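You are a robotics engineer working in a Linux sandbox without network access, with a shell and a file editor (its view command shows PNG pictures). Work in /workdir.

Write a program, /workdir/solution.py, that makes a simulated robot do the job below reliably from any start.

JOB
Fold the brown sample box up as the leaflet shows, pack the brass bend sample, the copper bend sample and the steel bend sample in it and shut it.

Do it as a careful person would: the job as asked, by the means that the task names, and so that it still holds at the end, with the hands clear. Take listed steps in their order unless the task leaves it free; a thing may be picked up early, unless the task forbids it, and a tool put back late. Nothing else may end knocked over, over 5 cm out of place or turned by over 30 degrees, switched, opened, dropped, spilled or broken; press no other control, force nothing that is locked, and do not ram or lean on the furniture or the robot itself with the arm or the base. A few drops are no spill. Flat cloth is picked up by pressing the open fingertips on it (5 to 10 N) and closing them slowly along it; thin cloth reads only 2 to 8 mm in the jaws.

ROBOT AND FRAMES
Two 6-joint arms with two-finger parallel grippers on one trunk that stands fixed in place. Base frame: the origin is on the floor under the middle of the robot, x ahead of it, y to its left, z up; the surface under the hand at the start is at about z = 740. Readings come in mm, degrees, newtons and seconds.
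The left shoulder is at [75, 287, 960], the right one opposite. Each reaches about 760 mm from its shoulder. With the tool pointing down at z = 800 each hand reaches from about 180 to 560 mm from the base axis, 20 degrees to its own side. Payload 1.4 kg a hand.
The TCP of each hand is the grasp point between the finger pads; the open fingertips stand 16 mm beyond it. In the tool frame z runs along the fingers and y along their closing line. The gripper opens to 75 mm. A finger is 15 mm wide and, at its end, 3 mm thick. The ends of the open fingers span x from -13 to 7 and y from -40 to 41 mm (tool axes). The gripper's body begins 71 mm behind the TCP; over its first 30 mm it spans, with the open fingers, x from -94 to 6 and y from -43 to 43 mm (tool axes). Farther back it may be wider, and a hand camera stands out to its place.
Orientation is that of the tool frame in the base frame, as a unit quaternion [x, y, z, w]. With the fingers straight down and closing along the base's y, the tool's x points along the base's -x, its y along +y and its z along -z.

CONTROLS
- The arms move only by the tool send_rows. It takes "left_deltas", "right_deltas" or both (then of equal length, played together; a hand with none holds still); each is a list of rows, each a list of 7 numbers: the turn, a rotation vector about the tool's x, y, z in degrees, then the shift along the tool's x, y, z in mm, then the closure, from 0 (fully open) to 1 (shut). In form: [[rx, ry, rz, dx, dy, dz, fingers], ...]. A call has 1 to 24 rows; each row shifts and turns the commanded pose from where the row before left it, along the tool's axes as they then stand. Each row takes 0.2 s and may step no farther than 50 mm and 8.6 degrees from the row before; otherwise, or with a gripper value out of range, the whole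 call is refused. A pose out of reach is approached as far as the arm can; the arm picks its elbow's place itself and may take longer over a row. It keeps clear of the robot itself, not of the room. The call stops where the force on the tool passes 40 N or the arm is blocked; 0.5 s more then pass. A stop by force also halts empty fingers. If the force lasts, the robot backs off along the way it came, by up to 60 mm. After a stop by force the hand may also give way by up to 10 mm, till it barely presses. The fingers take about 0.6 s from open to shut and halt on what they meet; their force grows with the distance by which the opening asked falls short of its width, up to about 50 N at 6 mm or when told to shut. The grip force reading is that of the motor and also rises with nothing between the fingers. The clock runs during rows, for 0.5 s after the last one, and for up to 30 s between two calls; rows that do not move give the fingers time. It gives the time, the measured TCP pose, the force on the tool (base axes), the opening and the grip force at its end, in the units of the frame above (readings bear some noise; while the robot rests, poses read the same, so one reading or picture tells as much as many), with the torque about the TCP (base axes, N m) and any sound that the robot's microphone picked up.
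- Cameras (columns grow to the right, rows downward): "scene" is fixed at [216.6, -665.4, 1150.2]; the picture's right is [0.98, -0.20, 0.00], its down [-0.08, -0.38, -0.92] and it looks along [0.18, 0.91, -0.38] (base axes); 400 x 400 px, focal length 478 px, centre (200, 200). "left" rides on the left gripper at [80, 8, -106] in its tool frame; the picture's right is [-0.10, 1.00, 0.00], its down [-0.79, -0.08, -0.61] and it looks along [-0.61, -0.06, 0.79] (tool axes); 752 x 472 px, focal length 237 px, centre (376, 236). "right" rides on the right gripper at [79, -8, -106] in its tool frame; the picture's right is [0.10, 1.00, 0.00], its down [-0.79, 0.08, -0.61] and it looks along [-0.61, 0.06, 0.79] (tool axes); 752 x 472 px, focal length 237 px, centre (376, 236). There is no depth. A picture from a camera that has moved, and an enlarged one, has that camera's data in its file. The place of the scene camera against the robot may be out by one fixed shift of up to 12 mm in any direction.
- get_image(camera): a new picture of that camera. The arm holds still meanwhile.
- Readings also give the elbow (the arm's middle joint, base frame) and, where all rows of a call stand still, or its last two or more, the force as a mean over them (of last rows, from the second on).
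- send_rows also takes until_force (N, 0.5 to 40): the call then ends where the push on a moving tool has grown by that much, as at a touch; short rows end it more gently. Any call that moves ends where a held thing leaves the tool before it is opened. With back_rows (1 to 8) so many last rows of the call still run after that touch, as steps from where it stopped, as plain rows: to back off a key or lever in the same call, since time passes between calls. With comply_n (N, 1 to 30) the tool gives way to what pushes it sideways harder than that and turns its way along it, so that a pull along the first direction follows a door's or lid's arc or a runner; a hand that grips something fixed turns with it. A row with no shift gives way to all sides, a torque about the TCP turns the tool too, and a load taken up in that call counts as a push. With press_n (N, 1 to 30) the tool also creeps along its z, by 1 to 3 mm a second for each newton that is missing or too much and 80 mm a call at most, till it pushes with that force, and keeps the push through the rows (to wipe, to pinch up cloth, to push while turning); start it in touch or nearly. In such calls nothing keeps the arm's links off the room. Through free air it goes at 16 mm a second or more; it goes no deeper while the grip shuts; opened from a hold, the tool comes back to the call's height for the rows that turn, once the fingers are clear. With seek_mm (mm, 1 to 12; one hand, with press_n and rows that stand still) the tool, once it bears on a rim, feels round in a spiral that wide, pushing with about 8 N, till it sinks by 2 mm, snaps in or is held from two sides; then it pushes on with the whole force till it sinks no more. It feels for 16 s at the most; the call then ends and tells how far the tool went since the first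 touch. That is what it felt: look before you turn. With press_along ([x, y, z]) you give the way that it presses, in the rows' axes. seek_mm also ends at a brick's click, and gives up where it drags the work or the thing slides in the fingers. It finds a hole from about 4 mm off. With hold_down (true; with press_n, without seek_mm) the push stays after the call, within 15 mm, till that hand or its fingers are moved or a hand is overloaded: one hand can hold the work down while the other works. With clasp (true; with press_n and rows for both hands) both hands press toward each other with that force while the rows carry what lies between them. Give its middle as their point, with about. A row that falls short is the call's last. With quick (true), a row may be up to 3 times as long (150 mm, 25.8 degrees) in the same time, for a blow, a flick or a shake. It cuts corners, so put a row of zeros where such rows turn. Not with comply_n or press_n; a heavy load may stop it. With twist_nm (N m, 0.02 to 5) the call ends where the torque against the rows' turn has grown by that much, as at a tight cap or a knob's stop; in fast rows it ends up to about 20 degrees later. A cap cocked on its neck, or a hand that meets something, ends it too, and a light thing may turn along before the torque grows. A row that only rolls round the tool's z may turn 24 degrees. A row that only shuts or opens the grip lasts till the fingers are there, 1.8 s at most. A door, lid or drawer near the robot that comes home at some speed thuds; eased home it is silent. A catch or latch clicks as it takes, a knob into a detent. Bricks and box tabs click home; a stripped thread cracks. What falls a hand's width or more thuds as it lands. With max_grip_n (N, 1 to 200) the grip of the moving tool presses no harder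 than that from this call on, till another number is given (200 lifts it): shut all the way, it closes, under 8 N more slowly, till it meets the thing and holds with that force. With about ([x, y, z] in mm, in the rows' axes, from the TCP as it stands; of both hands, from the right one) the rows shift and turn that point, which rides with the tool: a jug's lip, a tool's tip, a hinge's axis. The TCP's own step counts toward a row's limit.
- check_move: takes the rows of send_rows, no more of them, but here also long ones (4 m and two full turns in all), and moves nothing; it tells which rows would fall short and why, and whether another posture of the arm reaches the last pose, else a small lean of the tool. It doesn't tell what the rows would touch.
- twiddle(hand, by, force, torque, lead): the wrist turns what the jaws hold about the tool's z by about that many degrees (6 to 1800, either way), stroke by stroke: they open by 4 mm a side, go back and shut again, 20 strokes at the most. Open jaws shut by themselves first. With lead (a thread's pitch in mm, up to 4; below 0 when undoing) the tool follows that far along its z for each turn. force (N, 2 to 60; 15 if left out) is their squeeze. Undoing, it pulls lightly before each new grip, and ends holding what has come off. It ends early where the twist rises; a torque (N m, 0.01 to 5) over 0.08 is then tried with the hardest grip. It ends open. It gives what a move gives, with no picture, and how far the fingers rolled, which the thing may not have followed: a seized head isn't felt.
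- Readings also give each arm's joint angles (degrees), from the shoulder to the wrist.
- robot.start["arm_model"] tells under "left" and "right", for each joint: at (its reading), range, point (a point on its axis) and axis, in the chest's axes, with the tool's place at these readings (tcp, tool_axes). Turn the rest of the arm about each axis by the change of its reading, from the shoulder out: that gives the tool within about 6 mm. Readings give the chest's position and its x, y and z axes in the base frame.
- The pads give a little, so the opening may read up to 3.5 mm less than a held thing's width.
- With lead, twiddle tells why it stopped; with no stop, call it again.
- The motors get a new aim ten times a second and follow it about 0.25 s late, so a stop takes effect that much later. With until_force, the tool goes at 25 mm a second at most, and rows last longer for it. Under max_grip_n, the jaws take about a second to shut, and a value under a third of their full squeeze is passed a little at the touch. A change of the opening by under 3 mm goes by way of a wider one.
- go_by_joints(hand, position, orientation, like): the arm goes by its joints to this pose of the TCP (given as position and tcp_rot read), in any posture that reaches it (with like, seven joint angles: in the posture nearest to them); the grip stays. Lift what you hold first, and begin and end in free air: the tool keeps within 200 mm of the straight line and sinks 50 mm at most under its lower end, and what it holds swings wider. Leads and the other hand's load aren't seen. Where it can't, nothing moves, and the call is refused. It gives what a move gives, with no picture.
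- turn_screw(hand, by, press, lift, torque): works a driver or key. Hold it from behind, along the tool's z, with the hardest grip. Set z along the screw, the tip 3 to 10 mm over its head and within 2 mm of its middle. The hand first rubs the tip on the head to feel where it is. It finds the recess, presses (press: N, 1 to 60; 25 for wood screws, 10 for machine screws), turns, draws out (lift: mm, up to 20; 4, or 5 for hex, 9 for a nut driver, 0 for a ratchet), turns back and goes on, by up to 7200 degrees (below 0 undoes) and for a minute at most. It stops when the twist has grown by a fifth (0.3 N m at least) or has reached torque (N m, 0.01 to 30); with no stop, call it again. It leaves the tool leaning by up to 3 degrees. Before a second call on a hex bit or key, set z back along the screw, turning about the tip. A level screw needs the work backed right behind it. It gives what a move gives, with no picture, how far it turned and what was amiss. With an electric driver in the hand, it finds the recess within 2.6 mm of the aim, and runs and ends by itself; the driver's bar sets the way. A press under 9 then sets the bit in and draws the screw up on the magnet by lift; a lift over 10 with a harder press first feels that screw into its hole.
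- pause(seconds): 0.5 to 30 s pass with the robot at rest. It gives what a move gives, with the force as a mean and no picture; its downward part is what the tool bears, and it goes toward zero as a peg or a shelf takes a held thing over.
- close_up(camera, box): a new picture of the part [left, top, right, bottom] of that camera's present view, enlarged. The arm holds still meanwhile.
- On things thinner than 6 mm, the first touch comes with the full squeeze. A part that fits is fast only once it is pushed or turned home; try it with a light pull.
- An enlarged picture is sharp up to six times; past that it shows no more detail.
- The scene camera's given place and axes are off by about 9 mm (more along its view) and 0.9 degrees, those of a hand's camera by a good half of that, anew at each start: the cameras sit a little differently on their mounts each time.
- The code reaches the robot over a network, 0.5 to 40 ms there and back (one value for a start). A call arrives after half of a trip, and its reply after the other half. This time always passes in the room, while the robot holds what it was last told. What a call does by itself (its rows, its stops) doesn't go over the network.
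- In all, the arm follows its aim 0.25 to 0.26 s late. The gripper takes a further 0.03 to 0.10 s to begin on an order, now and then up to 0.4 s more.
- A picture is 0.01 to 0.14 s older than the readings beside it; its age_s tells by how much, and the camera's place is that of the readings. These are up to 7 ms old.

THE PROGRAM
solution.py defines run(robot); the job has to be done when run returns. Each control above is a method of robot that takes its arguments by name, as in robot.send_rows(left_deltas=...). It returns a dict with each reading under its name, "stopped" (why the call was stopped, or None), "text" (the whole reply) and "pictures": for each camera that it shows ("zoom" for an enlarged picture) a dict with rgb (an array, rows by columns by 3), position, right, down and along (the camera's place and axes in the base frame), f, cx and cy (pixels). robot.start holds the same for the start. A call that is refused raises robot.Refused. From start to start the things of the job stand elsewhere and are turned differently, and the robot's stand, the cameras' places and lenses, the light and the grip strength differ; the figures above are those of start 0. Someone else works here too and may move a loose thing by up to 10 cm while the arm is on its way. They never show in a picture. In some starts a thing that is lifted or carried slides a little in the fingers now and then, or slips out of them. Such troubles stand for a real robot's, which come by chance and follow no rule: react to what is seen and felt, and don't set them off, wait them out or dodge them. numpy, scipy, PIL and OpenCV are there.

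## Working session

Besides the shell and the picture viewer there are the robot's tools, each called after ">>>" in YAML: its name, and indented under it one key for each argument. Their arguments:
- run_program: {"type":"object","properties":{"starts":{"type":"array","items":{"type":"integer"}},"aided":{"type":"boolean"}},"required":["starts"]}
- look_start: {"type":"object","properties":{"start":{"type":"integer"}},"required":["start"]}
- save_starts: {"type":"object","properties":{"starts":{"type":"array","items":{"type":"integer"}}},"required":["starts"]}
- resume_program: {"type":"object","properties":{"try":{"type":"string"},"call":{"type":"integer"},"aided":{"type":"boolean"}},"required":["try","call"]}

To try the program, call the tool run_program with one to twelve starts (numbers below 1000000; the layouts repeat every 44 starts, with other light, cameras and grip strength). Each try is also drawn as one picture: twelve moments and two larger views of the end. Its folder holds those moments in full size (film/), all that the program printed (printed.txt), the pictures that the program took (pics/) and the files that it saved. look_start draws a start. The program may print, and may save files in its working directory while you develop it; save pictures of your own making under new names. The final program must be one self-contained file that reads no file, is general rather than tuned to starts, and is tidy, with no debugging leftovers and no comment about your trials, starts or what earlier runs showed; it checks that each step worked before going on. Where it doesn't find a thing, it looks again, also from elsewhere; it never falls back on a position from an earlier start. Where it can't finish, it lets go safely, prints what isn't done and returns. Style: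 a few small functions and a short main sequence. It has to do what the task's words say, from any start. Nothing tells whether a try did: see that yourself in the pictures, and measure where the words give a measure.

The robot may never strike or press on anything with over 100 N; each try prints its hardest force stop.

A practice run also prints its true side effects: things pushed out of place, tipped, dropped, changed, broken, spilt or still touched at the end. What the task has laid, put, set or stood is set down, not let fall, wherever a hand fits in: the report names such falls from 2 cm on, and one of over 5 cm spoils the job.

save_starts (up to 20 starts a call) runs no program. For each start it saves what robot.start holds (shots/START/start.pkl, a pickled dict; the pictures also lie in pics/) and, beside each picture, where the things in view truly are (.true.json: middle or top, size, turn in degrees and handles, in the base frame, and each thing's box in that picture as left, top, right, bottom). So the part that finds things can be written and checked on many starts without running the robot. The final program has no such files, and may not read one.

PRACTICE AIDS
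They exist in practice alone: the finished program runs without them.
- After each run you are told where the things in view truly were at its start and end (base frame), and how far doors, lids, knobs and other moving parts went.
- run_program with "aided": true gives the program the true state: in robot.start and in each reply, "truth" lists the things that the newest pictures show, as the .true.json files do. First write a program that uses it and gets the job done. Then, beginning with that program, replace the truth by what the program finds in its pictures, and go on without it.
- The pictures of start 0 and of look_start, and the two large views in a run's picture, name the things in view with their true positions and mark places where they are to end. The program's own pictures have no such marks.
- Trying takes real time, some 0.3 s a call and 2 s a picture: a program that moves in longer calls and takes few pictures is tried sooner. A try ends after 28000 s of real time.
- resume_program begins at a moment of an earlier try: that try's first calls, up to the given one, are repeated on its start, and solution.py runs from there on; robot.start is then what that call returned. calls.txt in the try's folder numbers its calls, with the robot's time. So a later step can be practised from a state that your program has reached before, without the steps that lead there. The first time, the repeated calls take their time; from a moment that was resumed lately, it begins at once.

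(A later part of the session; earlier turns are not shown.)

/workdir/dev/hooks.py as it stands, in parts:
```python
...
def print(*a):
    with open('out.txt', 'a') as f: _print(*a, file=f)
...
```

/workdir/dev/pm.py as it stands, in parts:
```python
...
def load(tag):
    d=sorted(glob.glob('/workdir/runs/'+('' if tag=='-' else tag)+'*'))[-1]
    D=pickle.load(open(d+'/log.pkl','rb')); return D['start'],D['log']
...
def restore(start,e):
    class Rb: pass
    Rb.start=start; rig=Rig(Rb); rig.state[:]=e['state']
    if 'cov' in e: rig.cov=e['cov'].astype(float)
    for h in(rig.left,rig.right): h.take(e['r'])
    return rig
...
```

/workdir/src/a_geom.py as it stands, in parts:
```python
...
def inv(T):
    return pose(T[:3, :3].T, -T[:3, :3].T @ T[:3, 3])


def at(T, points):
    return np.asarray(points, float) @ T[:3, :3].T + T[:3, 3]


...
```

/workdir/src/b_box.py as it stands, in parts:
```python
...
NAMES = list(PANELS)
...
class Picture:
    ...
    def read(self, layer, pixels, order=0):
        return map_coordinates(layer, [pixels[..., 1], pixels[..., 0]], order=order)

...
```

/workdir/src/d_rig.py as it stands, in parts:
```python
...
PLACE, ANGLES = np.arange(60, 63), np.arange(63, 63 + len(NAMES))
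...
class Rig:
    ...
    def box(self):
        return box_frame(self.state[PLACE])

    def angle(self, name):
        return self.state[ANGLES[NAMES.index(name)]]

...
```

>>> run_program:
  starts: [1,4,17,12,7,11]
  aided: true

```text
start 1: the program ran to its end; ended at 850 s after 931 calls; force stops 0; side effects: none; picture: runs/072_start1/film.png
truly, at the start (base frame, mm): brown sample box middle [368.0, 141.0, 742.0], turned -18.0 degrees; brass bend sample middle [394.0, -108.0, 749.0], turned 69.0 degrees; brown sample box inside top [368.0, 142.0, 743.0], turned -18.0 degrees; copper bend sample middle [444.0, -214.0, 749.0], turned 174.0 degrees; steel bend sample middle [549.0, -111.0, 749.0], turned 128.0 degrees; brown sample box left side middle [268.0, 173.0, 742.0], turned to -0.0 degrees (shut 90.0, open 0.0); brown sample box front wall middle [334.0, 36.0, 742.0], turned to 0.0 degrees (shut 90.0, open 0.0); brown sample box left front ear middle [234.0, 68.0, 742.0], turned to 0.0 degrees (shut 90.0, open 0.0); brown sample box wall top middle [325.0, 9.0, 742.0], turned to 0.0 degrees (shut 90.0, open 0.0); brown sample box inner wall middle [316.0, -18.0, 742.0], turned to 0.0 degrees (shut 90.0, open 0.0); brown sample box back wall middle [401.0, 245.0, 742.0], turned to -0.1 degrees (shut 90.0, open 0.0); brown sample box right side middle [467.0, 109.0, 742.0], turned to -0.0 degrees (shut 90.0, open 0.0); brown sample box left back ear middle [302.0, 277.0, 742.0], turned to -0.0 degrees (shut 90.0, open 0.0); brown sample box right front ear middle [433.0, 4.0, 742.0], turned to 0.0 degrees (shut 90.0, open 0.0); brown sample box right back ear middle [500.0, 213.0, 742.0], turned to -0.0 degrees (shut 90.0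, open 0.0); brown sample box lid middle [433.0, 345.0, 741.0], turned to 0.1 degrees (shut 90.0, open 0.0)
truly, at the end (base frame, mm): brown sample box middle [405.0, 131.0, 741.0], turned 7.0 degrees; brass bend sample middle [362.0, -210.0, 749.0], turned 17.0 degrees; brown sample box inside top [405.0, 133.0, 743.0], turned 7.0 degrees; copper bend sample middle [444.0, -214.0, 749.0], turned 174.0 degrees; brown sample box left side middle [319.0, 121.0, 766.0], turned to 71.5 degrees (shut 90.0, open 0.0); brown sample box right side middle [491.0, 142.0, 766.0], turned to 74.2 degrees (shut 90.0, open 0.0); brown sample box back wall middle [392.0, 240.0, 742.0], turned to 0.2 degrees (shut 90.0, open 0.0); brown sample box left back ear middle [306.0, 229.0, 766.0], turned to 1.0 degrees (shut 90.0, open 0.0); brown sample box right back ear middle [478.0, 250.0, 766.0], turned to -0.8 degrees (shut 90.0, open 0.0); brown sample box left front ear middle [357.0, 41.0, 775.0], turned to 83.4 degrees (shut 90.0, open 0.0); brown sample box right front ear middle [473.0, 57.0, 774.0], turned to 87.2 degrees (shut 90.0, open 0.0); brown sample box inner wall middle [419.0, 17.0, 804.0], turned to 56.9 degrees (shut 90.0, open 0.0); brown sample box front wall middle [418.0, 29.0, 759.0], turned to 42.0 degrees (shut 90.0, open 0.0); brown sample box wall top middle [420.0, 8.0, 779.0], turned to 14.4 degrees (shut 90.0, open 0.0); brown sample box lid middle [380.0, 344.0, 742.0], turned to -0.3 degrees (shut 90.0, open 0.0); brown sample box left lid wing middle [286.0, 336.0, 742.0], turned to 0.2 degrees (shut 90.0, open 0.0)
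truly, parts that move: brown sample box left side turns from 90 (shut) to 0 (open) degrees: -0 at the start, -0 to 138 on the way, 71.5 at the end; brown sample box front wall turns from 90 (shut) to 0 (open) degrees: 0 at the start, -1.1 to 92 on the way, 42 at the end; brown sample box left front ear turns from 90 (shut) to 0 (open) degrees: 0 at the start, -5.9 to 142.5 on the way, 83.4 at the end; brown sample box wall top turns from 90 (shut) to 0 (open) degrees: 0 at the start, -1.5 to 75 on the way, 14.4 at the end; brown sample box inner wall turns from 90 (shut) to 0 (open) degrees: 0 at the start, 0 to 120.6 on the way, 56.9 at the end; brown sample box back wall turns from 90 (shut) to 0 (open) degrees: -0.1 at the start, -0.1 to 3.1 on the way, 0.2 at the end; brown sample box right side turns from 90 (shut) to 0 (open) degrees: -0 at the start, -0 to 137.8 on the way, 74.2 at the end; brown sample box left back ear turns from 90 (shut) to 0 (open) degrees: -0 at the start, -5.9 to 3.3 on the way, 1 at the end

start 4: the program ran to its end; ended at 785 s after 876 calls; force stops 0; side effects: none; picture: runs/072_start4/film.png
truly, at the start (base frame, mm): brown sample box middle [285.0, 48.0, 742.0], turned -21.0 degrees; brass bend sample middle [369.0, -170.0, 749.0], turned 164.0 degrees; brown sample box inside top [285.0, 49.0, 743.0], turned -21.0 degrees; copper bend sample middle [345.0, -264.0, 749.0], turned 140.0 degrees; steel bend sample middle [470.0, -199.0, 749.0], turned -103.0 degrees; brown sample box front wall middle [246.0, -55.0, 742.0], turned to 0.0 degrees (shut 90.0, open 0.0); brown sample box left side middle [187.0, 85.0, 742.0], turned to -0.0 degrees (shut 90.0, open 0.0); brown sample box right side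 middle [383.0, 10.0, 742.0], turned to -0.0 degrees (shut 90.0, open 0.0); brown sample box wall top middle [235.0, -82.0, 742.0], turned to 0.0 degrees (shut 90.0, open 0.0); brown sample box left front ear middle [148.0, -18.0, 742.0], turned to 0.0 degrees (shut 90.0, open 0.0); brown sample box back wall middle [324.0, 150.0, 742.0], turned to -0.1 degrees (shut 90.0, open 0.0); brown sample box right front ear middle [343.0, -92.0, 742.0], turned to 0.0 degrees (shut 90.0, open 0.0); brown sample box inner wall middle [225.0, -108.0, 742.0], turned to 0.0 degrees (shut 90.0, open 0.0); brown sample box left back ear middle [226.0, 187.0, 742.0], turned to -0.0 degrees (shut 90.0, open 0.0); brown sample box right back ear middle [422.0, 112.0, 742.0], turned to -0.0 degrees (shut 90.0, open 0.0); brown sample box lid middle [362.0, 248.0, 741.0], turned to 0.1 degrees (shut 90.0, open 0.0)
truly, at the end (base frame, mm): brown sample box middle [406.0, 152.0, 741.0], turned 0.0 degrees; brass bend sample middle [439.0, -266.0, 749.0], turned -175.0 degrees; brown sample box inside top [406.0, 154.0, 743.0], turned 0.0 degrees; copper bend sample middle [345.0, -264.0, 749.0], turned 140.0 degrees; steel bend sample middle [470.0, -199.0, 749.0], turned -103.0 degrees; brown sample box left side middle [320.0, 153.0, 766.0], turned to 73.3 degrees (shut 90.0, open 0.0); brown sample box inner wall middle [405.0, 56.0, 799.0], turned to 63.4 degrees (shut 90.0, open 0.0); brown sample box right side middle [492.0, 152.0, 766.0], turned to 73.8 degrees (shut 90.0, open 0.0); brown sample box right front ear middle [464.0, 70.0, 774.0], turned to 88.4 degrees (shut 90.0, open 0.0); brown sample box left front ear middle [346.0, 64.0, 774.0], turned to 73.2 degrees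 (shut 90.0, open 0.0); brown sample box back wall middle [407.0, 262.0, 742.0], turned to 0.2 degrees (shut 90.0, open 0.0); brown sample box front wall middle [405.0, 51.0, 761.0], turned to 48.7 degrees (shut 90.0, open 0.0); brown sample box wall top middle [405.0, 34.0, 783.0], turned to 37.5 degrees (shut 90.0, open 0.0); brown sample box left back ear middle [321.0, 262.0, 766.0], turned to 1.0 degrees (shut 90.0, open 0.0); brown sample box right back ear middle [494.0, 261.0, 766.0], turned to -0.9 degrees (shut 90.0, open 0.0); brown sample box lid middle [408.0, 367.0, 742.0], turned to -0.2 degrees (shut 90.0, open 0.0)
truly, parts that move: brown sample box front wall turns from 90 (shut) to 0 (open) degrees: 0 at the start, -0.3 to 90.7 on the way, 48.7 at the end; brown sample box left side turns from 90 (shut) to 0 (open) degrees: -0 at the start, -0 to 138.2 on the way, 73.3 at the end; brown sample box right side turns from 90 (shut) to 0 (open) degrees: -0 at the start, -0 to 137.3 on the way, 73.8 at the end; brown sample box wall top turns from 90 (shut) to 0 (open) degrees: 0 at the start, 0 to 71 on the way, 37.5 at the end; brown sample box left front ear turns from 90 (shut) to 0 (open) degrees: 0 at the start, -6.4 to 90.2 on the way, 73.2 at the end; brown sample box back wall turns from 90 (shut) to 0 (open) degrees: -0.1 at the start, -0.1 to 3.7 on the way, 0.2 at the end; brown sample box right front ear turns from 90 (shut) to 0 (open) degrees: 0 at the start, -5.1 to 171.4 on the way, 88.4 at the end; brown sample box inner wall turns from 90 (shut) to 0 (open) degrees: 0 at the start, 0 to 117.1 on the way, 63.4 at the end

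start 17: the program ran to its end; ended at 1313 s after 1617 calls; force stops 0; side effects: none; picture: runs/072_start17/film.png
truly, at the start (base frame, mm): brown sample box middle [286.0, 229.0, 741.0], turned -9.0 degrees; brass bend sample middle [438.0, -103.0, 749.0], turned -159.0 degrees; brown sample box inside top [287.0, 231.0, 743.0], turned -9.0 degrees; copper bend sample middle [211.0, -69.0, 749.0], turned -111.0 degrees; steel bend sample middle [340.0, -74.0, 749.0], turned 4.0 degrees; brown sample box right side middle [390.0, 213.0, 741.0], turned to -0.0 degrees (shut 90.0, open 0.0); brown sample box inner wall middle [262.0, 64.0, 741.0], turned to -0.0 degrees (shut 90.0, open 0.0); brown sample box back wall middle [303.0, 338.0, 741.0], turned to -0.0 degrees (shut 90.0, open 0.0); brown sample box front wall middle [270.0, 120.0, 741.0], turned to -0.0 degrees (shut 90.0, open 0.0); brown sample box right back ear middle [406.0, 322.0, 741.0], turned to 0.0 degrees (shut 90.0, open 0.0); brown sample box right front ear middle [373.0, 105.0, 741.0], turned to -0.0 degrees (shut 90.0, open 0.0); brown sample box wall top middle [266.0, 92.0, 741.0], turned to -0.0 degrees (shut 90.0, open 0.0); brown sample box left side middle [183.0, 244.0, 741.0], turned to -0.0 degrees (shut 90.0, open 0.0); brown sample box left back ear middle [199.0, 352.0, 741.0], turned to 0.0 degrees (shut 90.0, open 0.0); brown sample box left front ear middle [167.0, 136.0, 741.0], turned to -0.0 degrees (shut 90.0, open 0.0); brown sample box lid middle [318.0, 441.0, 741.0], turned to 0.0 degrees (shut 90.0, open 0.0)
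truly, at the end (base frame, mm): brown sample box middle [399.0, 37.0, 741.0], turned 0.0 degrees; brown sample box inside top [399.0, 39.0, 743.0], turned 0.0 degrees; brown sample box wall top middle [399.0, -44.0, 793.0], turned to 75.3 degrees (shut 90.0, open 0.0); brown sample box front wall middle [399.0, -47.0, 767.0], turned to 89.7 degrees (shut 90.0, open 0.0); brown sample box inner wall middle [399.0, -40.0, 769.0], turned to 103.6 degrees (shut 90.0, open 0.0); brown sample box left front ear middle [350.0, -44.0, 767.0], turned to 89.6 degrees (shut 90.0, open 0.0); brown sample box lid middle [399.0, 43.0, 790.0], turned to 91.9 degrees (shut 90.0, open 0.0); brown sample box left lid wing middle [325.0, 39.0, 771.0], turned to 90.3 degrees (shut 90.0, open 0.0); brown sample box left side middle [320.0, 37.0, 767.0], turned to 89.4 degrees (shut 90.0, open 0.0); brown sample box right side middle [478.0, 38.0, 767.0], turned to 89.4 degrees (shut 90.0, open 0.0); brown sample box back wall middle [399.0, 122.0, 767.0], turned to 89.6 degrees (shut 90.0, open 0.0); leaflet middle [605.0, 378.0, 873.0], turned -85.0 degrees
truly, parts that move: brown sample box right side turns from 90 (shut) to 0 (open) degrees: -0 at the start, -0 to 137.5 on the way, 89.4 at the end; brown sample box inner wall turns from 90 (shut) to 0 (open) degrees: -0 at the start, -0 to 109.4 on the way, 103.6 at the end; brown sample box back wall turns from 90 (shut) to 0 (open) degrees: -0 at the start, -0.1 to 90.5 on the way, 89.6 at the end; brown sample box front wall turns from 90 (shut) to 0 (open) degrees: -0 at the start, -0.2 to 90.6 on the way, 89.7 at the end; brown sample box right back ear turns from 90 (shut) to 0 (open) degrees: 0 at the start, -5.3 to 172 on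 the way, 89.6 at the end; brown sample box right front ear turns from 90 (shut) to 0 (open) degrees: -0 at the start, -5.3 to 166.9 on the way, 89.6 at the end; brown sample box wall top turns from 90 (shut) to 0 (open) degrees: -0 at the start, -0 to 96.9 on the way, 75.3 at the end; brown sample box left side turns from 90 (shut) to 0 (open) degrees: -0 at the start, -0 to 142 on the way, 89.4 at the end

start 12: the program ran to its end; ended at 839 s after 969 calls; force stops 0; side effects: none; picture: runs/072_start12/film.png
truly, at the start (base frame, mm): brown sample box middle [489.0, 232.0, 741.0], turned 7.0 degrees; brass bend sample middle [513.0, -93.0, 749.0], turned -150.0 degrees; brown sample box inside top [489.0, 233.0, 743.0], turned 7.0 degrees; copper bend sample middle [425.0, -90.0, 749.0], turned -131.0 degrees; steel bend sample middle [662.0, -54.0, 749.0], turned -149.0 degrees; brown sample box left front ear middle [400.0, 109.0, 741.0], turned to -0.0 degrees (shut 90.0, open 0.0); brown sample box left side middle [386.0, 218.0, 741.0], turned to -0.0 degrees (shut 90.0, open 0.0); brown sample box front wall middle [503.0, 123.0, 741.0], turned to -0.0 degrees (shut 90.0, open 0.0); brown sample box wall top middle [507.0, 94.0, 741.0], turned to -0.0 degrees (shut 90.0, open 0.0); brown sample box left back ear middle [372.0, 327.0, 741.0], turned to 0.0 degrees (shut 90.0, open 0.0); brown sample box inner wall middle [511.0, 66.0, 741.0], turned to -0.0 degrees (shut 90.0, open 0.0); brown sample box back wall middle [475.0, 340.0, 741.0], turned to -0.0 degrees (shut 90.0, open 0.0); brown sample box right front ear middle [607.0, 136.0, 741.0], turned to -0.0 degrees (shut 90.0, open 0.0); brown sample box right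 side middle [593.0, 245.0, 741.0], turned to -0.0 degrees (shut 90.0, open 0.0); brown sample box left lid wing middle [368.0, 435.0, 741.0], turned to 0.0 degrees (shut 90.0, open 0.0); brown sample box lid middle [462.0, 444.0, 741.0], turned to 0.0 degrees (shut 90.0, open 0.0)
truly, at the end (base frame, mm): brown sample box middle [388.0, 143.0, 741.0], turned -2.0 degrees; brass bend sample middle [548.0, -138.0, 749.0], turned -162.0 degrees; brown sample box inside top [389.0, 145.0, 743.0], turned -2.0 degrees; copper bend sample middle [318.0, -122.0, 749.0], turned -146.0 degrees; steel bend sample middle [662.0, -54.0, 749.0], turned -149.0 degrees; brown sample box right side middle [474.0, 140.0, 766.0], turned to 75.1 degrees (shut 90.0, open 0.0); brown sample box inner wall middle [385.0, 51.0, 798.0], turned to 68.4 degrees (shut 90.0, open 0.0); brown sample box left side middle [304.0, 147.0, 766.0], turned to 76.7 degrees (shut 90.0, open 0.0); brown sample box right front ear middle [442.0, 58.0, 774.0], turned to 85.8 degrees (shut 90.0, open 0.0); brown sample box back wall middle [393.0, 253.0, 742.0], turned to 0.3 degrees (shut 90.0, open 0.0); brown sample box right back ear middle [478.0, 249.0, 766.0], turned to 0.7 degrees (shut 90.0, open 0.0); brown sample box left front ear middle [328.0, 61.0, 773.0], turned to 82.9 degrees (shut 90.0, open 0.0); brown sample box wall top middle [384.0, 28.0, 785.0], turned to 37.9 degrees (shut 90.0, open 0.0); brown sample box front wall middle [384.0, 43.0, 762.0], turned to 51.7 degrees (shut 90.0, open 0.0); brown sample box left back ear middle [308.0, 256.0, 766.0], turned to -0.5 degrees (shut 90.0, open 0.0); brown sample box lid middle [397.0, 357.0, 742.0], turned to -0.3 degrees (shut 90.0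, open 0.0)
truly, parts that move: brown sample box left front ear turns from 90 (shut) to 0 (open) degrees: -0 at the start, -14.1 to 161.6 on the way, 82.9 at the end; brown sample box left side turns from 90 (shut) to 0 (open) degrees: -0 at the start, -0 to 141.8 on the way, 76.7 at the end; brown sample box front wall turns from 90 (shut) to 0 (open) degrees: -0 at the start, -0.2 to 91 on the way, 51.7 at the end; brown sample box wall top turns from 90 (shut) to 0 (open) degrees: -0 at the start, -0 to 73.1 on the way, 37.9 at the end; brown sample box left back ear turns from 90 (shut) to 0 (open) degrees: 0 at the start, -14.1 to 0.2 on the way, -0.5 at the end; brown sample box inner wall turns from 90 (shut) to 0 (open) degrees: -0 at the start, -0 to 122.7 on the way, 68.4 at the end; brown sample box back wall turns from 90 (shut) to 0 (open) degrees: -0 at the start, -0 to 2.8 on the way, 0.3 at the end; brown sample box right front ear turns from 90 (shut) to 0 (open) degrees: -0 at the start, -6.1 to 167.2 on the way, 85.8 at the end

start 7: the program ran to its end; ended at 1268 s after 1502 calls; force stops 2, the hardest at 40 N; side effects: none; picture: runs/072_start7/film.png
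truly, at the start (base frame, mm): brown sample box middle [449.0, 138.0, 742.0], turned 22.0 degrees; brass bend sample middle [455.0, -259.0, 749.0], turned 77.0 degrees; brown sample box inside top [449.0, 139.0, 743.0], turned 22.0 degrees; copper bend sample middle [550.0, -139.0, 749.0], turned -167.0 degrees; steel bend sample middle [442.0, -149.0, 749.0], turned -131.0 degrees; brown sample box left side middle [352.0, 99.0, 742.0], turned to -0.0 degrees (shut 90.0, open 0.0); brown sample box left back ear middle [312.0, 200.0, 742.0], turned to -0.0 degrees (shut 90.0, open 0.0); brown sample box left front ear middle [394.0, -3.0, 742.0], turned to -0.0 degrees (shut 90.0, open 0.0); brown sample box back wall middle [408.0, 240.0, 742.0], turned to -0.1 degrees (shut 90.0, open 0.0); brown sample box left lid wing middle [281.0, 304.0, 741.0], turned to 0.0 degrees (shut 90.0, open 0.0); brown sample box front wall middle [490.0, 36.0, 742.0], turned to -0.0 degrees (shut 90.0, open 0.0); brown sample box inner wall middle [512.0, -17.0, 742.0], turned to 0.0 degrees (shut 90.0, open 0.0); brown sample box wall top middle [501.0, 9.0, 742.0], turned to -0.0 degrees (shut 90.0, open 0.0); brown sample box lid middle [369.0, 337.0, 741.0], turned to 0.1 degrees (shut 90.0, open 0.0); brown sample box right side middle [546.0, 177.0, 742.0], turned to -0.0 degrees (shut 90.0, open 0.0); brown sample box right back ear middle [505.0, 278.0, 742.0], turned to -0.0 degrees (shut 90.0, open 0.0)
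truly, at the end (base frame, mm): brown sample box middle [397.0, 45.0, 741.0], turned 2.0 degrees; brown sample box inside top [397.0, 46.0, 743.0], turned 2.0 degrees; brown sample box wall top middle [400.0, -36.0, 793.0], turned to 77.3 degrees (shut 90.0, open 0.0); brown sample box front wall middle [401.0, -39.0, 767.0], turned to 89.6 degrees (shut 90.0, open 0.0); brown sample box inner wall middle [400.0, -32.0, 769.0], turned to 101.7 degrees (shut 90.0, open 0.0); brown sample box lid middle [397.0, 50.0, 790.0], turned to 92.2 degrees (shut 90.0, open 0.0); brown sample box left lid wing middle [326.0, 45.0, 771.0], turned to 100.0 degrees (shut 90.0, open 0.0); brown sample box left side middle [318.0, 42.0, 767.0], turned to 89.4 degrees (shut 90.0, open 0.0); brown sample box right side middle [477.0, 48.0, 767.0], turned to 89.4 degrees (shut 90.0, open 0.0); brown sample box back wall middle [394.0, 129.0, 767.0], turned to 89.5 degrees (shut 90.0, open 0.0); brown sample box left back ear middle [344.0, 124.0, 767.0], turned to 89.6 degrees (shut 90.0, open 0.0); leaflet middle [768.0, 115.0, 873.0], turned -91.0 degrees
truly, parts that move: brown sample box left side turns from 90 (shut) to 0 (open) degrees: -0 at the start, -0 to 138.3 on the way, 89.4 at the end; brown sample box left back ear turns from 90 (shut) to 0 (open) degrees: -0 at the start, -6.4 to 172 on the way, 89.6 at the end; brown sample box left front ear turns from 90 (shut) to 0 (open) degrees: -0 at the start, -6.4 to 90.1 on the way, 89.6 at the end; brown sample box back wall turns from 90 (shut) to 0 (open) degrees: -0.1 at the start, -0.1 to 90.5 on the way, 89.5 at the end; brown sample box left lid wing turns from 90 (shut) to 0 (open) degrees: 0 at the start, 0 to 172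 on the way, 100 at the end; brown sample box front wall turns from 90 (shut) to 0 (open) degrees: -0 at the start, -0.2 to 90.6 on the way, 89.6 at the end; brown sample box inner wall turns from 90 (shut) to 0 (open) degrees: 0 at the start, 0 to 109.6 on the way, 101.7 at the end; brown sample box wall top turns from 90 (shut) to 0 (open) degrees: -0 at the start, -0 to 96.8 on the way, 77.3 at the end

start 11: the program ran to its end; ended at 874 s after 998 calls; force stops 0; side effects: sample box inner is still touched; sample box lid is still touched; picture: runs/072_start11/film.png
truly, at the start (base frame, mm): brown sample box middle [323.0, 50.0, 742.0], turned -12.0 degrees; brass bend sample middle [385.0, -201.0, 749.0], turned -130.0 degrees; brown sample box inside top [324.0, 52.0, 743.0], turned -12.0 degrees; copper bend sample middle [308.0, -187.0, 749.0], turned 112.0 degrees; steel bend sample middle [476.0, -133.0, 749.0], turned -39.0 degrees; brown sample box left side middle [221.0, 72.0, 742.0], turned to -0.0 degrees (shut 90.0, open 0.0); brown sample box front wall middle [301.0, -57.0, 742.0], turned to 0.0 degrees (shut 90.0, open 0.0); brown sample box left front ear middle [198.0, -36.0, 742.0], turned to 0.0 degrees (shut 90.0, open 0.0); brown sample box wall top middle [295.0, -85.0, 742.0], turned to 0.0 degrees (shut 90.0, open 0.0); brown sample box back wall middle [346.0, 158.0, 742.0], turned to -0.1 degrees (shut 90.0, open 0.0); brown sample box inner wall middle [289.0, -113.0, 742.0], turned to 0.0 degrees (shut 90.0, open 0.0); brown sample box left back ear middle [244.0, 179.0, 742.0], turned to -0.0 degrees (shut 90.0, open 0.0); brown sample box right side middle [426.0, 29.0, 742.0], turned to -0.0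 degrees (shut 90.0, open 0.0); brown sample box right front ear middle [403.0, -79.0, 742.0], turned to 0.0 degrees (shut 90.0, open 0.0); brown sample box right back ear middle [448.0, 136.0, 742.0], turned to -0.0 degrees (shut 90.0, open 0.0); brown sample box lid middle [368.0, 260.0, 741.0], turned to 0.1 degrees (shut 90.0, open 0.0)
truly, at the end (base frame, mm): brown sample box middle [398.0, 170.0, 741.0], turned 8.0 degrees; brass bend sample middle [410.0, -227.0, 749.0], turned -169.0 degrees; brown sample box inside top [397.0, 172.0, 743.0], turned 8.0 degrees; copper bend sample middle [268.0, -278.0, 749.0], turned 109.0 degrees; steel bend sample middle [505.0, -175.0, 749.0], turned 15.0 degrees; brown sample box inner wall middle [405.0, 118.0, 793.0], turned to 52.8 degrees (shut 90.0, open 0.0); brown sample box lid middle [368.0, 382.0, 741.0], turned to 0.0 degrees (shut 90.0, open 0.0); brown sample box wall top middle [409.0, 91.0, 795.0], turned to 44.0 degrees (shut 90.0, open 0.0); brown sample box front wall middle [409.0, 87.0, 767.0], turned to 91.8 degrees (shut 90.0, open 0.0); brown sample box left front ear middle [346.0, 103.0, 768.0], turned to 138.5 degrees (shut 90.0, open 0.0); brown sample box right front ear middle [465.0, 118.0, 768.0], turned to 133.9 degrees (shut 90.0, open 0.0); brown sample box back wall middle [382.0, 279.0, 741.0], turned to -0.0 degrees (shut 90.0, open 0.0); brown sample box right lid wing middle [460.0, 398.0, 742.0], turned to 1.4 degrees (shut 90.0, open 0.0); brown sample box left side middle [318.0, 159.0, 767.0], turned to 87.6 degrees (shut 90.0, open 0.0); brown sample box left lid wing middle [274.0, 372.0, 742.0], turned to 0.4 degrees (shut 90.0, open 0.0); brown sample box right side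 middle [477.0, 181.0, 767.0], turned to 87.1 degrees (shut 90.0, open 0.0)
truly, parts that move: brown sample box left side turns from 90 (shut) to 0 (open) degrees: -0 at the start, -0 to 141 on the way, 87.6 at the end; brown sample box front wall turns from 90 (shut) to 0 (open) degrees: 0 at the start, -0.2 to 92.5 on the way, 91.8 at the end; brown sample box left front ear turns from 90 (shut) to 0 (open) degrees: 0 at the start, -11.9 to 138.5 on the way, 138.5 at the end; brown sample box wall top turns from 90 (shut) to 0 (open) degrees: 0 at the start, 0 to 72 on the way, 44 at the end; brown sample box back wall turns from 90 (shut) to 0 (open) degrees: -0.1 at the start, -0.1 to 2.6 on the way, -0 at the end; brown sample box inner wall turns from 90 (shut) to 0 (open) degrees: 0 at the start, 0 to 120.2 on the way, 52.8 at the end; brown sample box left back ear turns from 90 (shut) to 0 (open) degrees: -0 at the start, -11.8 to 3.7 on the way, 1.3 at the end; brown sample box right side turns from 90 (shut) to 0 (open) degrees: -0 at the start, -0 to 138.5 on the way, 87.1 at the end
```

```bash
cd /workdir; for d in runs/072_*; do echo == $d; grep -E "CKPT|GAVE|^[a-z_]+: |   at " $d/out.txt | sed 's/CKPT //' | cut -c1-170 | awk '{ if ($0 ~ /^[a-z_]+ [0-9]+$/) printf "%s; ", $0; else print "\n" $0 }' | grep .; done
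```

```text
== runs/072_start1
survey 60; 
raise_sides: left hand would fall short: row 4, 5 (row 4: the arm would meet the other arm; short by 3.0 mm and 0.0 degrees; another posture of the arm reaches the last p
   at 302 raise_sides:1328>sweep:1303 [389. 141.  -7.] NS=14 FS=74 FFE=-1 FBE=-1
raise_sides 472; fold_front_ears 593; 
roll_front: the front wall does not hold the sides
   at 647 roll_front:1536 [394. 157.   9.] 
roll_front: stopped in row 16 (right hand): the arm was blocked (hand on something outside); the commanded pose is now the measured one
   at 681 roll_front:1527>roll_over:1494>arrange:1034>drag:1843>drag:942>slide:908 [398. 163.   9.] NS=92 FS=93 NFE=130 FFE=139 FW=92
roll_front: the front wall does not hold the sides
   at 850 roll_front:1536 [401. 146.   6.] 
GAVE UP 
== runs/072_start11
survey 60; raise_sides 562; 
fold_front_ears: the left hand cannot reach
   at 550 fold_front_ears:1363>look_at_flap:1202>leaned:422 [368. 166.  -8.] FS=75 FFE=88 FBE=1
fold_front_ears 774; 
roll_front: the front wall does not hold the sides
   at 810 roll_front:1536 [399. 153.   8.] 
roll_front: stopped in row 7 (right hand): the arm was blocked (hand on something outside); the commanded pose is now the measured one
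   at 838 roll_front:1527>roll_over:1494>arrange:1034>drag:1843>drag:942>slide:908 [394. 159.   8.] NS=87 FS=86 NFE=138 FFE=130 FW=92 IW=62
roll_front: stopped in row 5 (right hand): the arm was blocked (hand on something outside); the commanded pose is now the measured one
   at 874 roll_front:1527>roll_over:1494>arrange:1034>drag:1843>drag:942>slide:908 [394. 160.   8.] FFE=134 WT=44 IW=53
GAVE UP 
== runs/072_start12
survey 60; raise_sides 512; fold_front_ears 633; 
roll_front: the front wall does not hold the sides
   at 647 roll_front:1536 [393. 148.   0.] 
roll_front: the front wall does not hold the sides
   at 735 roll_front:1536 [387. 157.  -0.] 
roll_front: the front wall does not hold the sides
   at 839 roll_front:1536 [397. 144.  -2.] 
GAVE UP 
== runs/072_start17
survey 60; raise_sides 584; fold_front_ears 708; roll_front 900; fold_back_ears 983; pack_samples 1126; crease_lid 1511; shut_box 1617; 
== runs/072_start4
survey 60; raise_sides 417; fold_front_ears 538; 
roll_front: the front wall does not hold the sides
   at 578 roll_front:1536 [411. 164.   7.] 
roll_front: the front wall does not hold the sides
   at 697 roll_front:1536 [398. 142.  -1.] 
roll_front: the front wall does not hold the sides
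   at 785 roll_front:1536 [397. 149.  -0.] 
GAVE UP 
== runs/072_start7
survey 60; 
raise_sides: stopped in row 4 (right hand): the force on the tool passed its limit at 40 N (the readings are from after the stop); the commanded pose is now the measured 
   at 139 raise_sides:1323>bend:1262>arrange:1034>drag:1843>drag:942>slide:901>land:567 [445. 137.  22.] 
raise_sides 521; fold_front_ears 640; roll_front 747; fold_back_ears 826; pack_samples 973; 
crease_lid: a pose is out of reach
   at 1053 crease_lid:1574>bend:1267>curl:1252 [393.  40.   2.] FBE=91 IW=102 NWg=172 FWg=93
crease_lid: stopped in row 5 (left hand): the force on the tool passed its limit at 40 N (the readings are from after the stop); the commanded pose is now the measured on
   at 1098 crease_lid:1574>bend:1267>curl:1227>land:567 [394.  39.   2.] NWg=100
crease_lid 1396; shut_box 1502; 
```

```bash
cd /workdir; cp solution.py dev/sol_072.py; for s in 1 4; do echo == $s; sed -n '/CKPT raise_sides/,/^roll_front/p' runs/072_start$s/out.txt | cut -c1-120; done; for s in 11 12 17 7; do echo == $s; sed -n '/CKPT fold_front/,/rolled/p' runs/072_start$s/out.txt | grep -vE "felt|front r|under|CKPT|left the" | cut -c1-110; done
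```

```text
== 1
CKPT raise_sides 472
450 drag [411. 140.  -9.] > [396. 140.   0.] = [390. 137.  -5.] [392. 136.  -5.]
466 stood l 76,64,3 F-3,-2,-14 g16/0 NS=71 FS=83 NFE=-1 NBE=-1
480 ear r 65,-35,41 F4,3,-1 g0/0 FS=90 FFE=170
511 stood l -75,63,3 F2,1,-17 g11/0 NS=89 FS=74 FFE=87
525 ear r -42,-86,29 F0,20,-14 g0/1 NS=93 NFE=45 NBE=3
CKPT fold_front_ears 593
566 felt r -1,-206,4 F2,4,-6 g74/0 NS=72 NFE=23 NBE=1
572 front r 4,-203,6 F-3,1,1 g75/0 
573 under r 2,-184,6 F1,1,0 g75/0 
575 up r 6,-158,66 F-0,1,3 g75/1 NS=59 NFE=26 FW=15 WT=15 IW=24 BW=3
577 up r 7,-106,100 F4,4,1 g75/1 NS=45 NFE=59 FW=51 WT=17 IW=26
  look right (53, 72) [-0.2 -5.4 -0.2] [400.3 162.5   6.9]
  look right (72, 42) [ 1.1 -0.1 -0.6] [393.7 157.4   9.2]
593 up r -27,-92,86 F3,5,-1 g54/0 NFE=74 FW=69 WT=13 IW=22 BW=0
596 stood l -53,69,3 F2,-1,-18 g11/9 NS=92 NFE=89
597 over r -33,-63,81 F2,3,-5 g54/0 FFE=93 FW=90
598 over r -32,-54,72 F2,3,-6 g54/2 FFE=98 WT=26 IW=31
600 over r -32,-48,61 F5,4,-11 g54/2 FS=78 FFE=106 WT=45 IW=34
616 stood l 80,62,4 F-4,-1,-12 g27/9 NS=88 FS=92 FFE=90 WT=69
620 down r -29,-68,24 F4,3,0 g9/11 IW=111
621 shut r -28,-69,24 F2,2,-1 g8/54 
622 rock r -30,-62,31 F8,10,-4 g11/54 WT=75 IW=105 BW=2
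624 rock r -29,-65,25 F-3,-5,0 g8/54 WT=65 IW=115 BW=0
626 rock r -31,-62,31 F8,9,-3 g11/54 BW=2
628 rock r -29,-64,25 F-3,-5,-0 g8/53 WT=59 IW=120 BW=0
630 rock r -33,-61,31 F7,9,-4 g11/54 WT=61 IW=119 BW=2
632 rock r -32,-64,25 F-1,-4,1 g8/52 WT=59 IW=121 BW=0
647 rolled 88 60 63 l 2,19,108 F-4,2,0 g75/0 NS=76 FS=74 NFE=75 FFE=87 FW=49 WT=38 IW=66
roll_front: the front wall does not hold the sides
== 4
CKPT raise_sides 417
388 drag [401. 139. -12.] > [396. 140.   0.] = [399. 140.  -2.] [406. 138.  -2.]
404 stood l 73,64,1 F-2,-0,-11 g7/2 NS=71 FS=93 NFE=-1 NBE=-1
417 ear r 64,-36,37 F4,4,-1 g0/0 FFE=171
449 stood l -79,63,1 F1,-1,-16 g15/0 NS=84 FS=74 FFE=88
463 ear r -57,-75,22 F2,13,-8 g0/0 NS=94 NFE=32 NBE=2
CKPT fold_front_ears 538
503 felt r -3,-205,3 F3,2,-6 g74/0 NS=72 NFE=15
507 front r 0,-203,4 F-0,1,1 g75/0 
509 under r 1,-184,6 F2,1,0 g75/0 
511 up r 2,-159,63 F1,2,3 g75/1 NS=57 NFE=21 FW=12 WT=14 IW=28 BW=3
512 up r 6,-109,98 F4,5,1 g75/1 NS=43 NFE=53 FW=46 WT=16 IW=32
  look right (123, 43) [-6.1 -4.8  0. ] [410.9 163.    6.9]
  look right (77, 32) [11.9  0.8 -1. ] [394.6 155.3   6.6]
528 up r -27,-93,83 F3,4,-1 g54/0 NS=45 NFE=80 FW=74 WT=11 IW=23 BW=0
531 stood l -78,65,2 F4,-1,-18 g15/0 NS=86 NFE=88
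532 over r -30,-64,78 F3,4,-4 g54/1 NS=92 NFE=90 FFE=95 FW=90 WT=15 IW=29
533 over r -30,-57,68 F2,3,-7 g54/1 FFE=101 WT=30 IW=37
535 over r -30,-54,61 F6,9,-13 g54/2 FS=77 FFE=104 WT=35 IW=44
550 stood l 72,63,1 F-2,1,-13 g14/0 NS=88 FS=85 WT=46 IW=52
553 down r -29,-72,20 F4,4,2 g10/8 FS=92 FFE=90 WT=69 IW=110
554 shut r -28,-72,21 F3,4,-1 g8/56 
556 rock r -30,-60,35 F7,9,-3 g10/56 WT=71 BW=2
557 rock r -27,-65,22 F-5,-6,1 g8/55 WT=65 IW=115 BW=0
559 rock r -31,-59,36 F8,11,-5 g10/55 WT=71 IW=110 BW=2
560 rock r -27,-66,21 F-4,-5,1 g8/55 WT=64 IW=116 BW=0
562 rock r -31,-59,35 F8,11,-3 g10/55 WT=70 IW=111 BW=2
564 rock r -27,-65,21 F-4,-5,1 g8/55 WT=63 IW=117 BW=0
578 rolled 68 79 55 l -2,19,108 F-3,2,-0 g75/0 NS=74 FS=74 NFE=73 FW=48 WT=37 IW=64
roll_front: the front wall does not hold the sides
== 11
710 drag [401. 168.  14.] > [392. 150.   4.] = [398. 150.   6.] [401. 155.   6.]
  look left (47, 22) [ 0.  -0.3  0. ] [399.  148.9   5.8]
  look left (11, 64) [ -4.6 -21.6   0. ] [418.6 142.2 -30.6]
744 up r 0,-160,63 F0,2,4 g75/1 NS=60 NFE=26 FW=15 WT=14 IW=25 BW=3
746 up r 2,-110,97 F6,4,1 g75/1 NS=43 FS=73 NFE=56 FW=49 WT=16 IW=29
  look right (37, 114) [ 3.5 -4.  -0.1] [392.8 153.6   6.9]
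  look right (39, 110) [10.5 -6.8 -0.1] [386.9 155.4   6.3]
760 up r -29,-93,86 F3,3,-2 g54/0 NS=45 NFE=74 FW=68 WT=14 IW=26 BW=0
764 stood l -75,66,2 F3,-2,-20 g8/10 NS=92 NFE=89
765 over r -32,-65,79 F2,3,-4 g55/0 FFE=93 FW=90 IW=23
766 over r -32,-57,69 F2,3,-8 g55/1 FFE=99 WT=26 IW=34
768 over r -31,-53,60 F5,4,-11 g55/1 FS=78 FFE=107 WT=44
782 stood l 70,60,2 F-3,-0,-12 g8/7 NS=88 FS=92 FFE=90 WT=68
785 down r -29,-71,22 F4,4,1 g10/11 WT=69 IW=109
786 shut r -29,-71,23 F5,4,-0 g9/49 IW=111
788 rock r -35,-59,32 F8,9,-4 g11/51 WT=72 IW=108 BW=2
790 rock r -30,-63,23 F-4,-7,2 g8/47 WT=61 IW=119 BW=0
791 rock r -35,-58,32 F8,9,-3 g11/50 WT=67 IW=113 BW=2
792 rock r -31,-62,23 F-3,-6,1 g8/47 WT=59 IW=120 BW=0
794 rock r -36,-58,31 F8,9,-2 g11/50 WT=67 IW=113 BW=2
796 rock r -31,-62,23 F-2,-6,0 g8/47 WT=59 IW=120 BW=0
810 rolled 68 80 62 l -1,17,108 F-3,2,0 g75/0 NS=74 FS=75 NFE=73 FFE=88 FW=49 WT=36 IW=65
== 12
580 up r 3,-158,63 F0,1,4 g75/1 FW=18 WT=17 IW=17 BW=3
581 up r 1,-104,96 F3,4,-1 g75/0 FW=58 BW=0
595 up r -29,-88,86 F3,4,-2 g54/0 NFE=86 FW=79 WT=14 IW=13
598 stood l -75,65,2 F2,1,-15 g13/2 NS=92 NFE=89 NBE=-0
599 over r -30,-64,80 F2,4,-4 g54/0 FFE=95 FW=90 WT=20 IW=19
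600 over r -29,-54,68 F2,3,-7 g54/1 FFE=103 WT=40 IW=24
602 over r -29,-51,57 F4,4,-10 g54/2 FS=81 FFE=111 WT=58
618 stood l 75,64,2 F-2,-0,-14 g14/0 NS=88 FS=86 NFE=92 FFE=114 WT=67
621 down r -29,-73,18 F3,4,1 g9/10 FS=88 NFE=90 FFE=90 WT=70 IW=110
622 shut r -29,-73,21 F3,4,-0 g8/57 
624 rock r -32,-61,35 F7,10,-4 g10/57 WT=73 IW=107 BW=2
626 rock r -26,-66,19 F-3,-6,2 g8/57 FBE=1 WT=69 IW=111 BW=0
627 rock r -33,-61,35 F7,12,-5 g10/57 WT=73 IW=107 BW=2
629 rock r -26,-66,19 F-2,-6,1 g8/57 WT=68 IW=112 BW=0
630 rock r -33,-60,36 F7,11,-5 g10/57 WT=72 IW=108 BW=2
632 rock r -27,-65,19 F-4,-5,2 g8/57 WT=66 IW=114 BW=0
647 rolled 69 81 62 l 1,21,108 F-4,2,-0 g75/0 NS=75 FS=74 NFE=82 FFE=86 FW=51 WT=39 IW=65
== 17
623 take brass h1 g32
672 drag [400. 160.  15.] > [388. 140.   6.] = [397. 139.   7.] [403. 141.   7.]
700 up r 3,-161,62 F0,2,2 g75/1 NS=56 NFE=26 FW=16 WT=14 IW=19 BW=3
702 up r 3,-109,98 F5,3,-0 g75/1 NS=44 NFE=62 FW=55
  look right (88, 68) [-3.6 -3.9 -0.1] [395.7 146.4   8.6]
  look right (71, 58) [13.5  1.7 -0.4] [380.  138.2   8.4]
717 up r -27,-90,84 F3,3,-1 g54/0 NS=48 NFE=82 FW=79 WT=10 IW=14 BW=0
719 stood l -77,61,2 F3,-1,-17 g15/0 NS=86 NFE=88
721 over r -29,-65,78 F2,5,-5 g54/0 NS=92 NFE=90 FFE=96 FW=90 WT=18 IW=21
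722 over r -28,-56,67 F1,4,-7 g54/1 FFE=106 WT=44
723 over r -28,-53,57 F3,5,-12 g55/2 FS=81 FFE=115 WT=61
739 stood l 71,62,2 F-3,1,-12 g14/0 FS=87 FFE=119 WT=73
742 down r -27,-66,29 F3,5,-2 g20/31 NS=90 FS=92 FFE=90 FW=89 WT=97 IW=63 BW=2
743 shut r -26,-67,29 F4,7,-1 g19/50 WT=93 IW=67
745 rock r -27,-78,26 F-6,-8,-2 g12/54 NS=88 WT=69 IW=107 BW=0
746 rock r -31,-74,28 F6,6,-3 g9/46 FW=90 WT=71 IW=109
!! 747.8 heard: click, click
748 rock r -35,-64,35 F8,9,-5 g12/54 WT=80 IW=100 BW=2 FWg=2
749 rock r -29,-70,25 F-2,-2,-1 g9/45 WT=73 IW=107 BW=0
764 rolled 87 93 94 l 2,22,106 F-3,3,-0 g75/0 
== 7
602 up r 3,-158,63 F-0,2,4 g75/2 NS=62 NFE=26 FW=14 WT=20 IW=19 BW=3
604 up r 6,-107,97 F4,4,-0 g75/1 NS=45 NFE=56 FW=48 WT=24 IW=22
  look right (66, 42) [ 2.9 -0.7 -0.4] [392.2 154.4  10.2]
  look right (65, 34) [ 4.4  0.  -0.5] [388.5 153.4  11.1]
618 up r -30,-91,85 F4,4,-2 g54/0 NFE=76 FW=70 WT=19 IW=17 BW=0
621 stood l -64,69,2 F1,-1,-17 g12/0 NS=88 NFE=88
623 over r -35,-61,79 F2,3,-4 g54/1 NS=92 NFE=90 FFE=95 FW=90
624 over r -35,-54,69 F1,4,-6 g55/1 NS=88 FFE=101 WT=34 IW=25
626 over r -35,-50,58 F4,4,-10 g55/3 FS=80 FFE=110 WT=55
641 stood l 77,62,2 F-3,-0,-12 g19/5 FS=92 FFE=90 WT=77
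644 down r -34,-65,23 F5,5,-0 g20/26 NS=90 WT=97 IW=63
646 shut r -34,-65,25 F5,6,-3 g17/52 WT=85 IW=78
648 rock r -32,-80,24 F-4,-7,-1 g11/54 NS=88 WT=67 IW=110
649 rock r -39,-76,25 F7,7,-2 g9/46 WT=72 IW=108
!! 651.0 heard: click, click
651 rock r -42,-62,32 F9,10,-5 g11/54 WT=79 IW=101 BW=2 FWg=2
652 rock r -36,-66,22 F-3,-4,-0 g9/45 WT=76 IW=104 BW=0
  look left (41, 30) [-0.1 -0.  -0. ] [392.6 154.5  11. ]
  look left (41, 30) [-0.3 -0.2 -0. ] [392.7 154.7  11. ]
667 rolled 92 89 90 l 0,19,108 F-2,2,1 g75/0 
```

```bash
cd /workdir; cat > dev/lp.py <<'E'
# lp.py RUN call0 call1 panels... : per call, tips, forces, true/estimated angles
import sys; A=sys.argv[1:]; exec(open('/workdir/dev/pm.py').read().split("if __name__")[0])
start,L=load(A[0]); n=-1; f=lambda v:','.join('%.0f'%x for x in v)
key={''.join(w[0] for w in k.split()).upper()+('g' if 'wing' in k else ''):k for k in NAMES}
for e in L:
    n+='pic' in e
    if not int(A[1])<=e['call']<=int(A[2]): continue
    rig=restore(start,e); s=''
    for a in (rig.left,rig.right):
        if a.name[0] in A[3]: s+=' %s %s F%s g%.0f'%(a.name[0],f(at(inv(rig.box)@a.pose,e['arms'][a.name]['point'])),f(-np.array(e['r'][a.name+'_ft_force'])@rig.box[:3,:3]),a.gap)
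    print(e['call'],'pic%d'%n if 'pic' in e else '%.0f'%e['r']['clock'],s,*['%s %.0f/%.0f'%(k,e['true'].get(key[k],np.nan),rig.angle(key[k])) for k in A[4:]],f(rig.state[PLACE]),'|',f([*e['tbox']['centre'][:2],e['tbox']['yaw']]))
E
python3 dev/lp.py 072_start4 498 530 lr NS NFE
```

```text
498 436  l -146,-23,85 F-2,2,1 g75 r -76,-475,197 F-2,0,-1 g75 NS 71/72 NFE -1/-0 400,141,-3 | 403,139,-3
499 pic44  l -146,-23,85 F-2,2,1 g75 r -76,-475,197 F-2,0,-1 g75 NS 71/72 NFE -1/-0 400,141,-3 | 403,139,-3
501 438  l -36,-20,83 F4,-1,0 g75 r -69,-475,197 F-1,-1,-1 g75 NS 71/71 NFE -1/-0 397,140,-3 | 403,139,-3
502 pic45  l -36,-20,83 F4,-1,0 g75 r -69,-475,197 F-1,-1,-1 g75 NS 71/71 NFE -1/-0 397,140,-3 | 403,139,-3
504 440  l -71,63,78 F-3,1,1 g54 r -69,-476,197 F-2,-0,-1 g75 NS 71/71 NFE -1/-0 397,141,-3 | 403,139,-3
506 442  l -69,61,11 F0,1,-2 g51 r -69,-476,197 F-2,-0,0 g75 NS 71/71 NFE -1/-0 397,141,-3 | 403,139,-3
508 443  l -70,61,11 F-3,0,0 g51 r -69,-476,197 F-1,-0,0 g75 NS 71/71 NFE -1/-0 397,141,-3 | 403,139,-3
510 444  l -72,62,3 F2,-1,-8 g51 r -69,-476,197 F-2,-1,-1 g75 NS 71/71 NFE -1/-0 397,141,-3 | 403,139,-3
512 446  l -74,63,2 F-3,0,-11 g52 r -69,-476,197 F-3,-1,-0 g75 NS 71/71 NFE -1/-0 397,141,-3 | 403,139,-3
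514 449  l -79,63,1 F1,-1,-16 g15 r -70,-476,197 F-2,-0,-1 g75 NS 84/71 NFE -1/-0 397,141,-3 | 401,139,-3
516 452  l -76,63,1 F2,-1,-17 g8 r -32,-138,97 F3,3,0 g75 NS 92/88 NFE -1/-0 397,141,-3 | 401,139,-3
517 pic46  l -76,63,1 F2,-1,-17 g8 r -32,-138,97 F3,3,0 g75 NS 92/88 NFE -1/-0 397,141,-3 | 401,139,-3
519 456  l -73,64,1 F1,1,-17 g8 r -105,-118,86 F-3,-2,0 g18 NS 92/88 NFE -1/-1 395,141,-3 | 401,139,-3
521 458  l -73,64,1 F2,0,-17 g8 r -107,-121,31 F-1,-0,-2 g0 NS 92/88 NFE -1/-1 395,141,-3 | 401,139,-3
523 463  l -70,72,1 F0,-5,-19 g4 r -57,-75,22 F2,13,-8 g0 NS 94/88 NFE 32/-1 395,141,-3 | 416,160,6
525 465  l -72,71,1 F1,-3,-18 g6 r -54,-117,31 F-1,-2,1 g0 NS 92/88 NFE 15/-1 395,141,-3 | 414,158,4
527 466  l -72,71,1 F1,-3,-17 g6 r -49,-114,90 F1,-0,2 g0 NS 92/88 NFE 15/-1 395,141,-3 | 414,158,4
529 470  l -72,71,1 F1,-3,-18 g6 r -30,-138,99 F4,3,1 g75 NS 92/88 NFE 15/78 395,141,-3 | 414,158,4
530 pic47  l -72,71,1 F1,-3,-18 g6 r -30,-138,99 F4,3,1 g75 NS 92/88 NFE 15/78 395,141,-3 | 414,158,4
```

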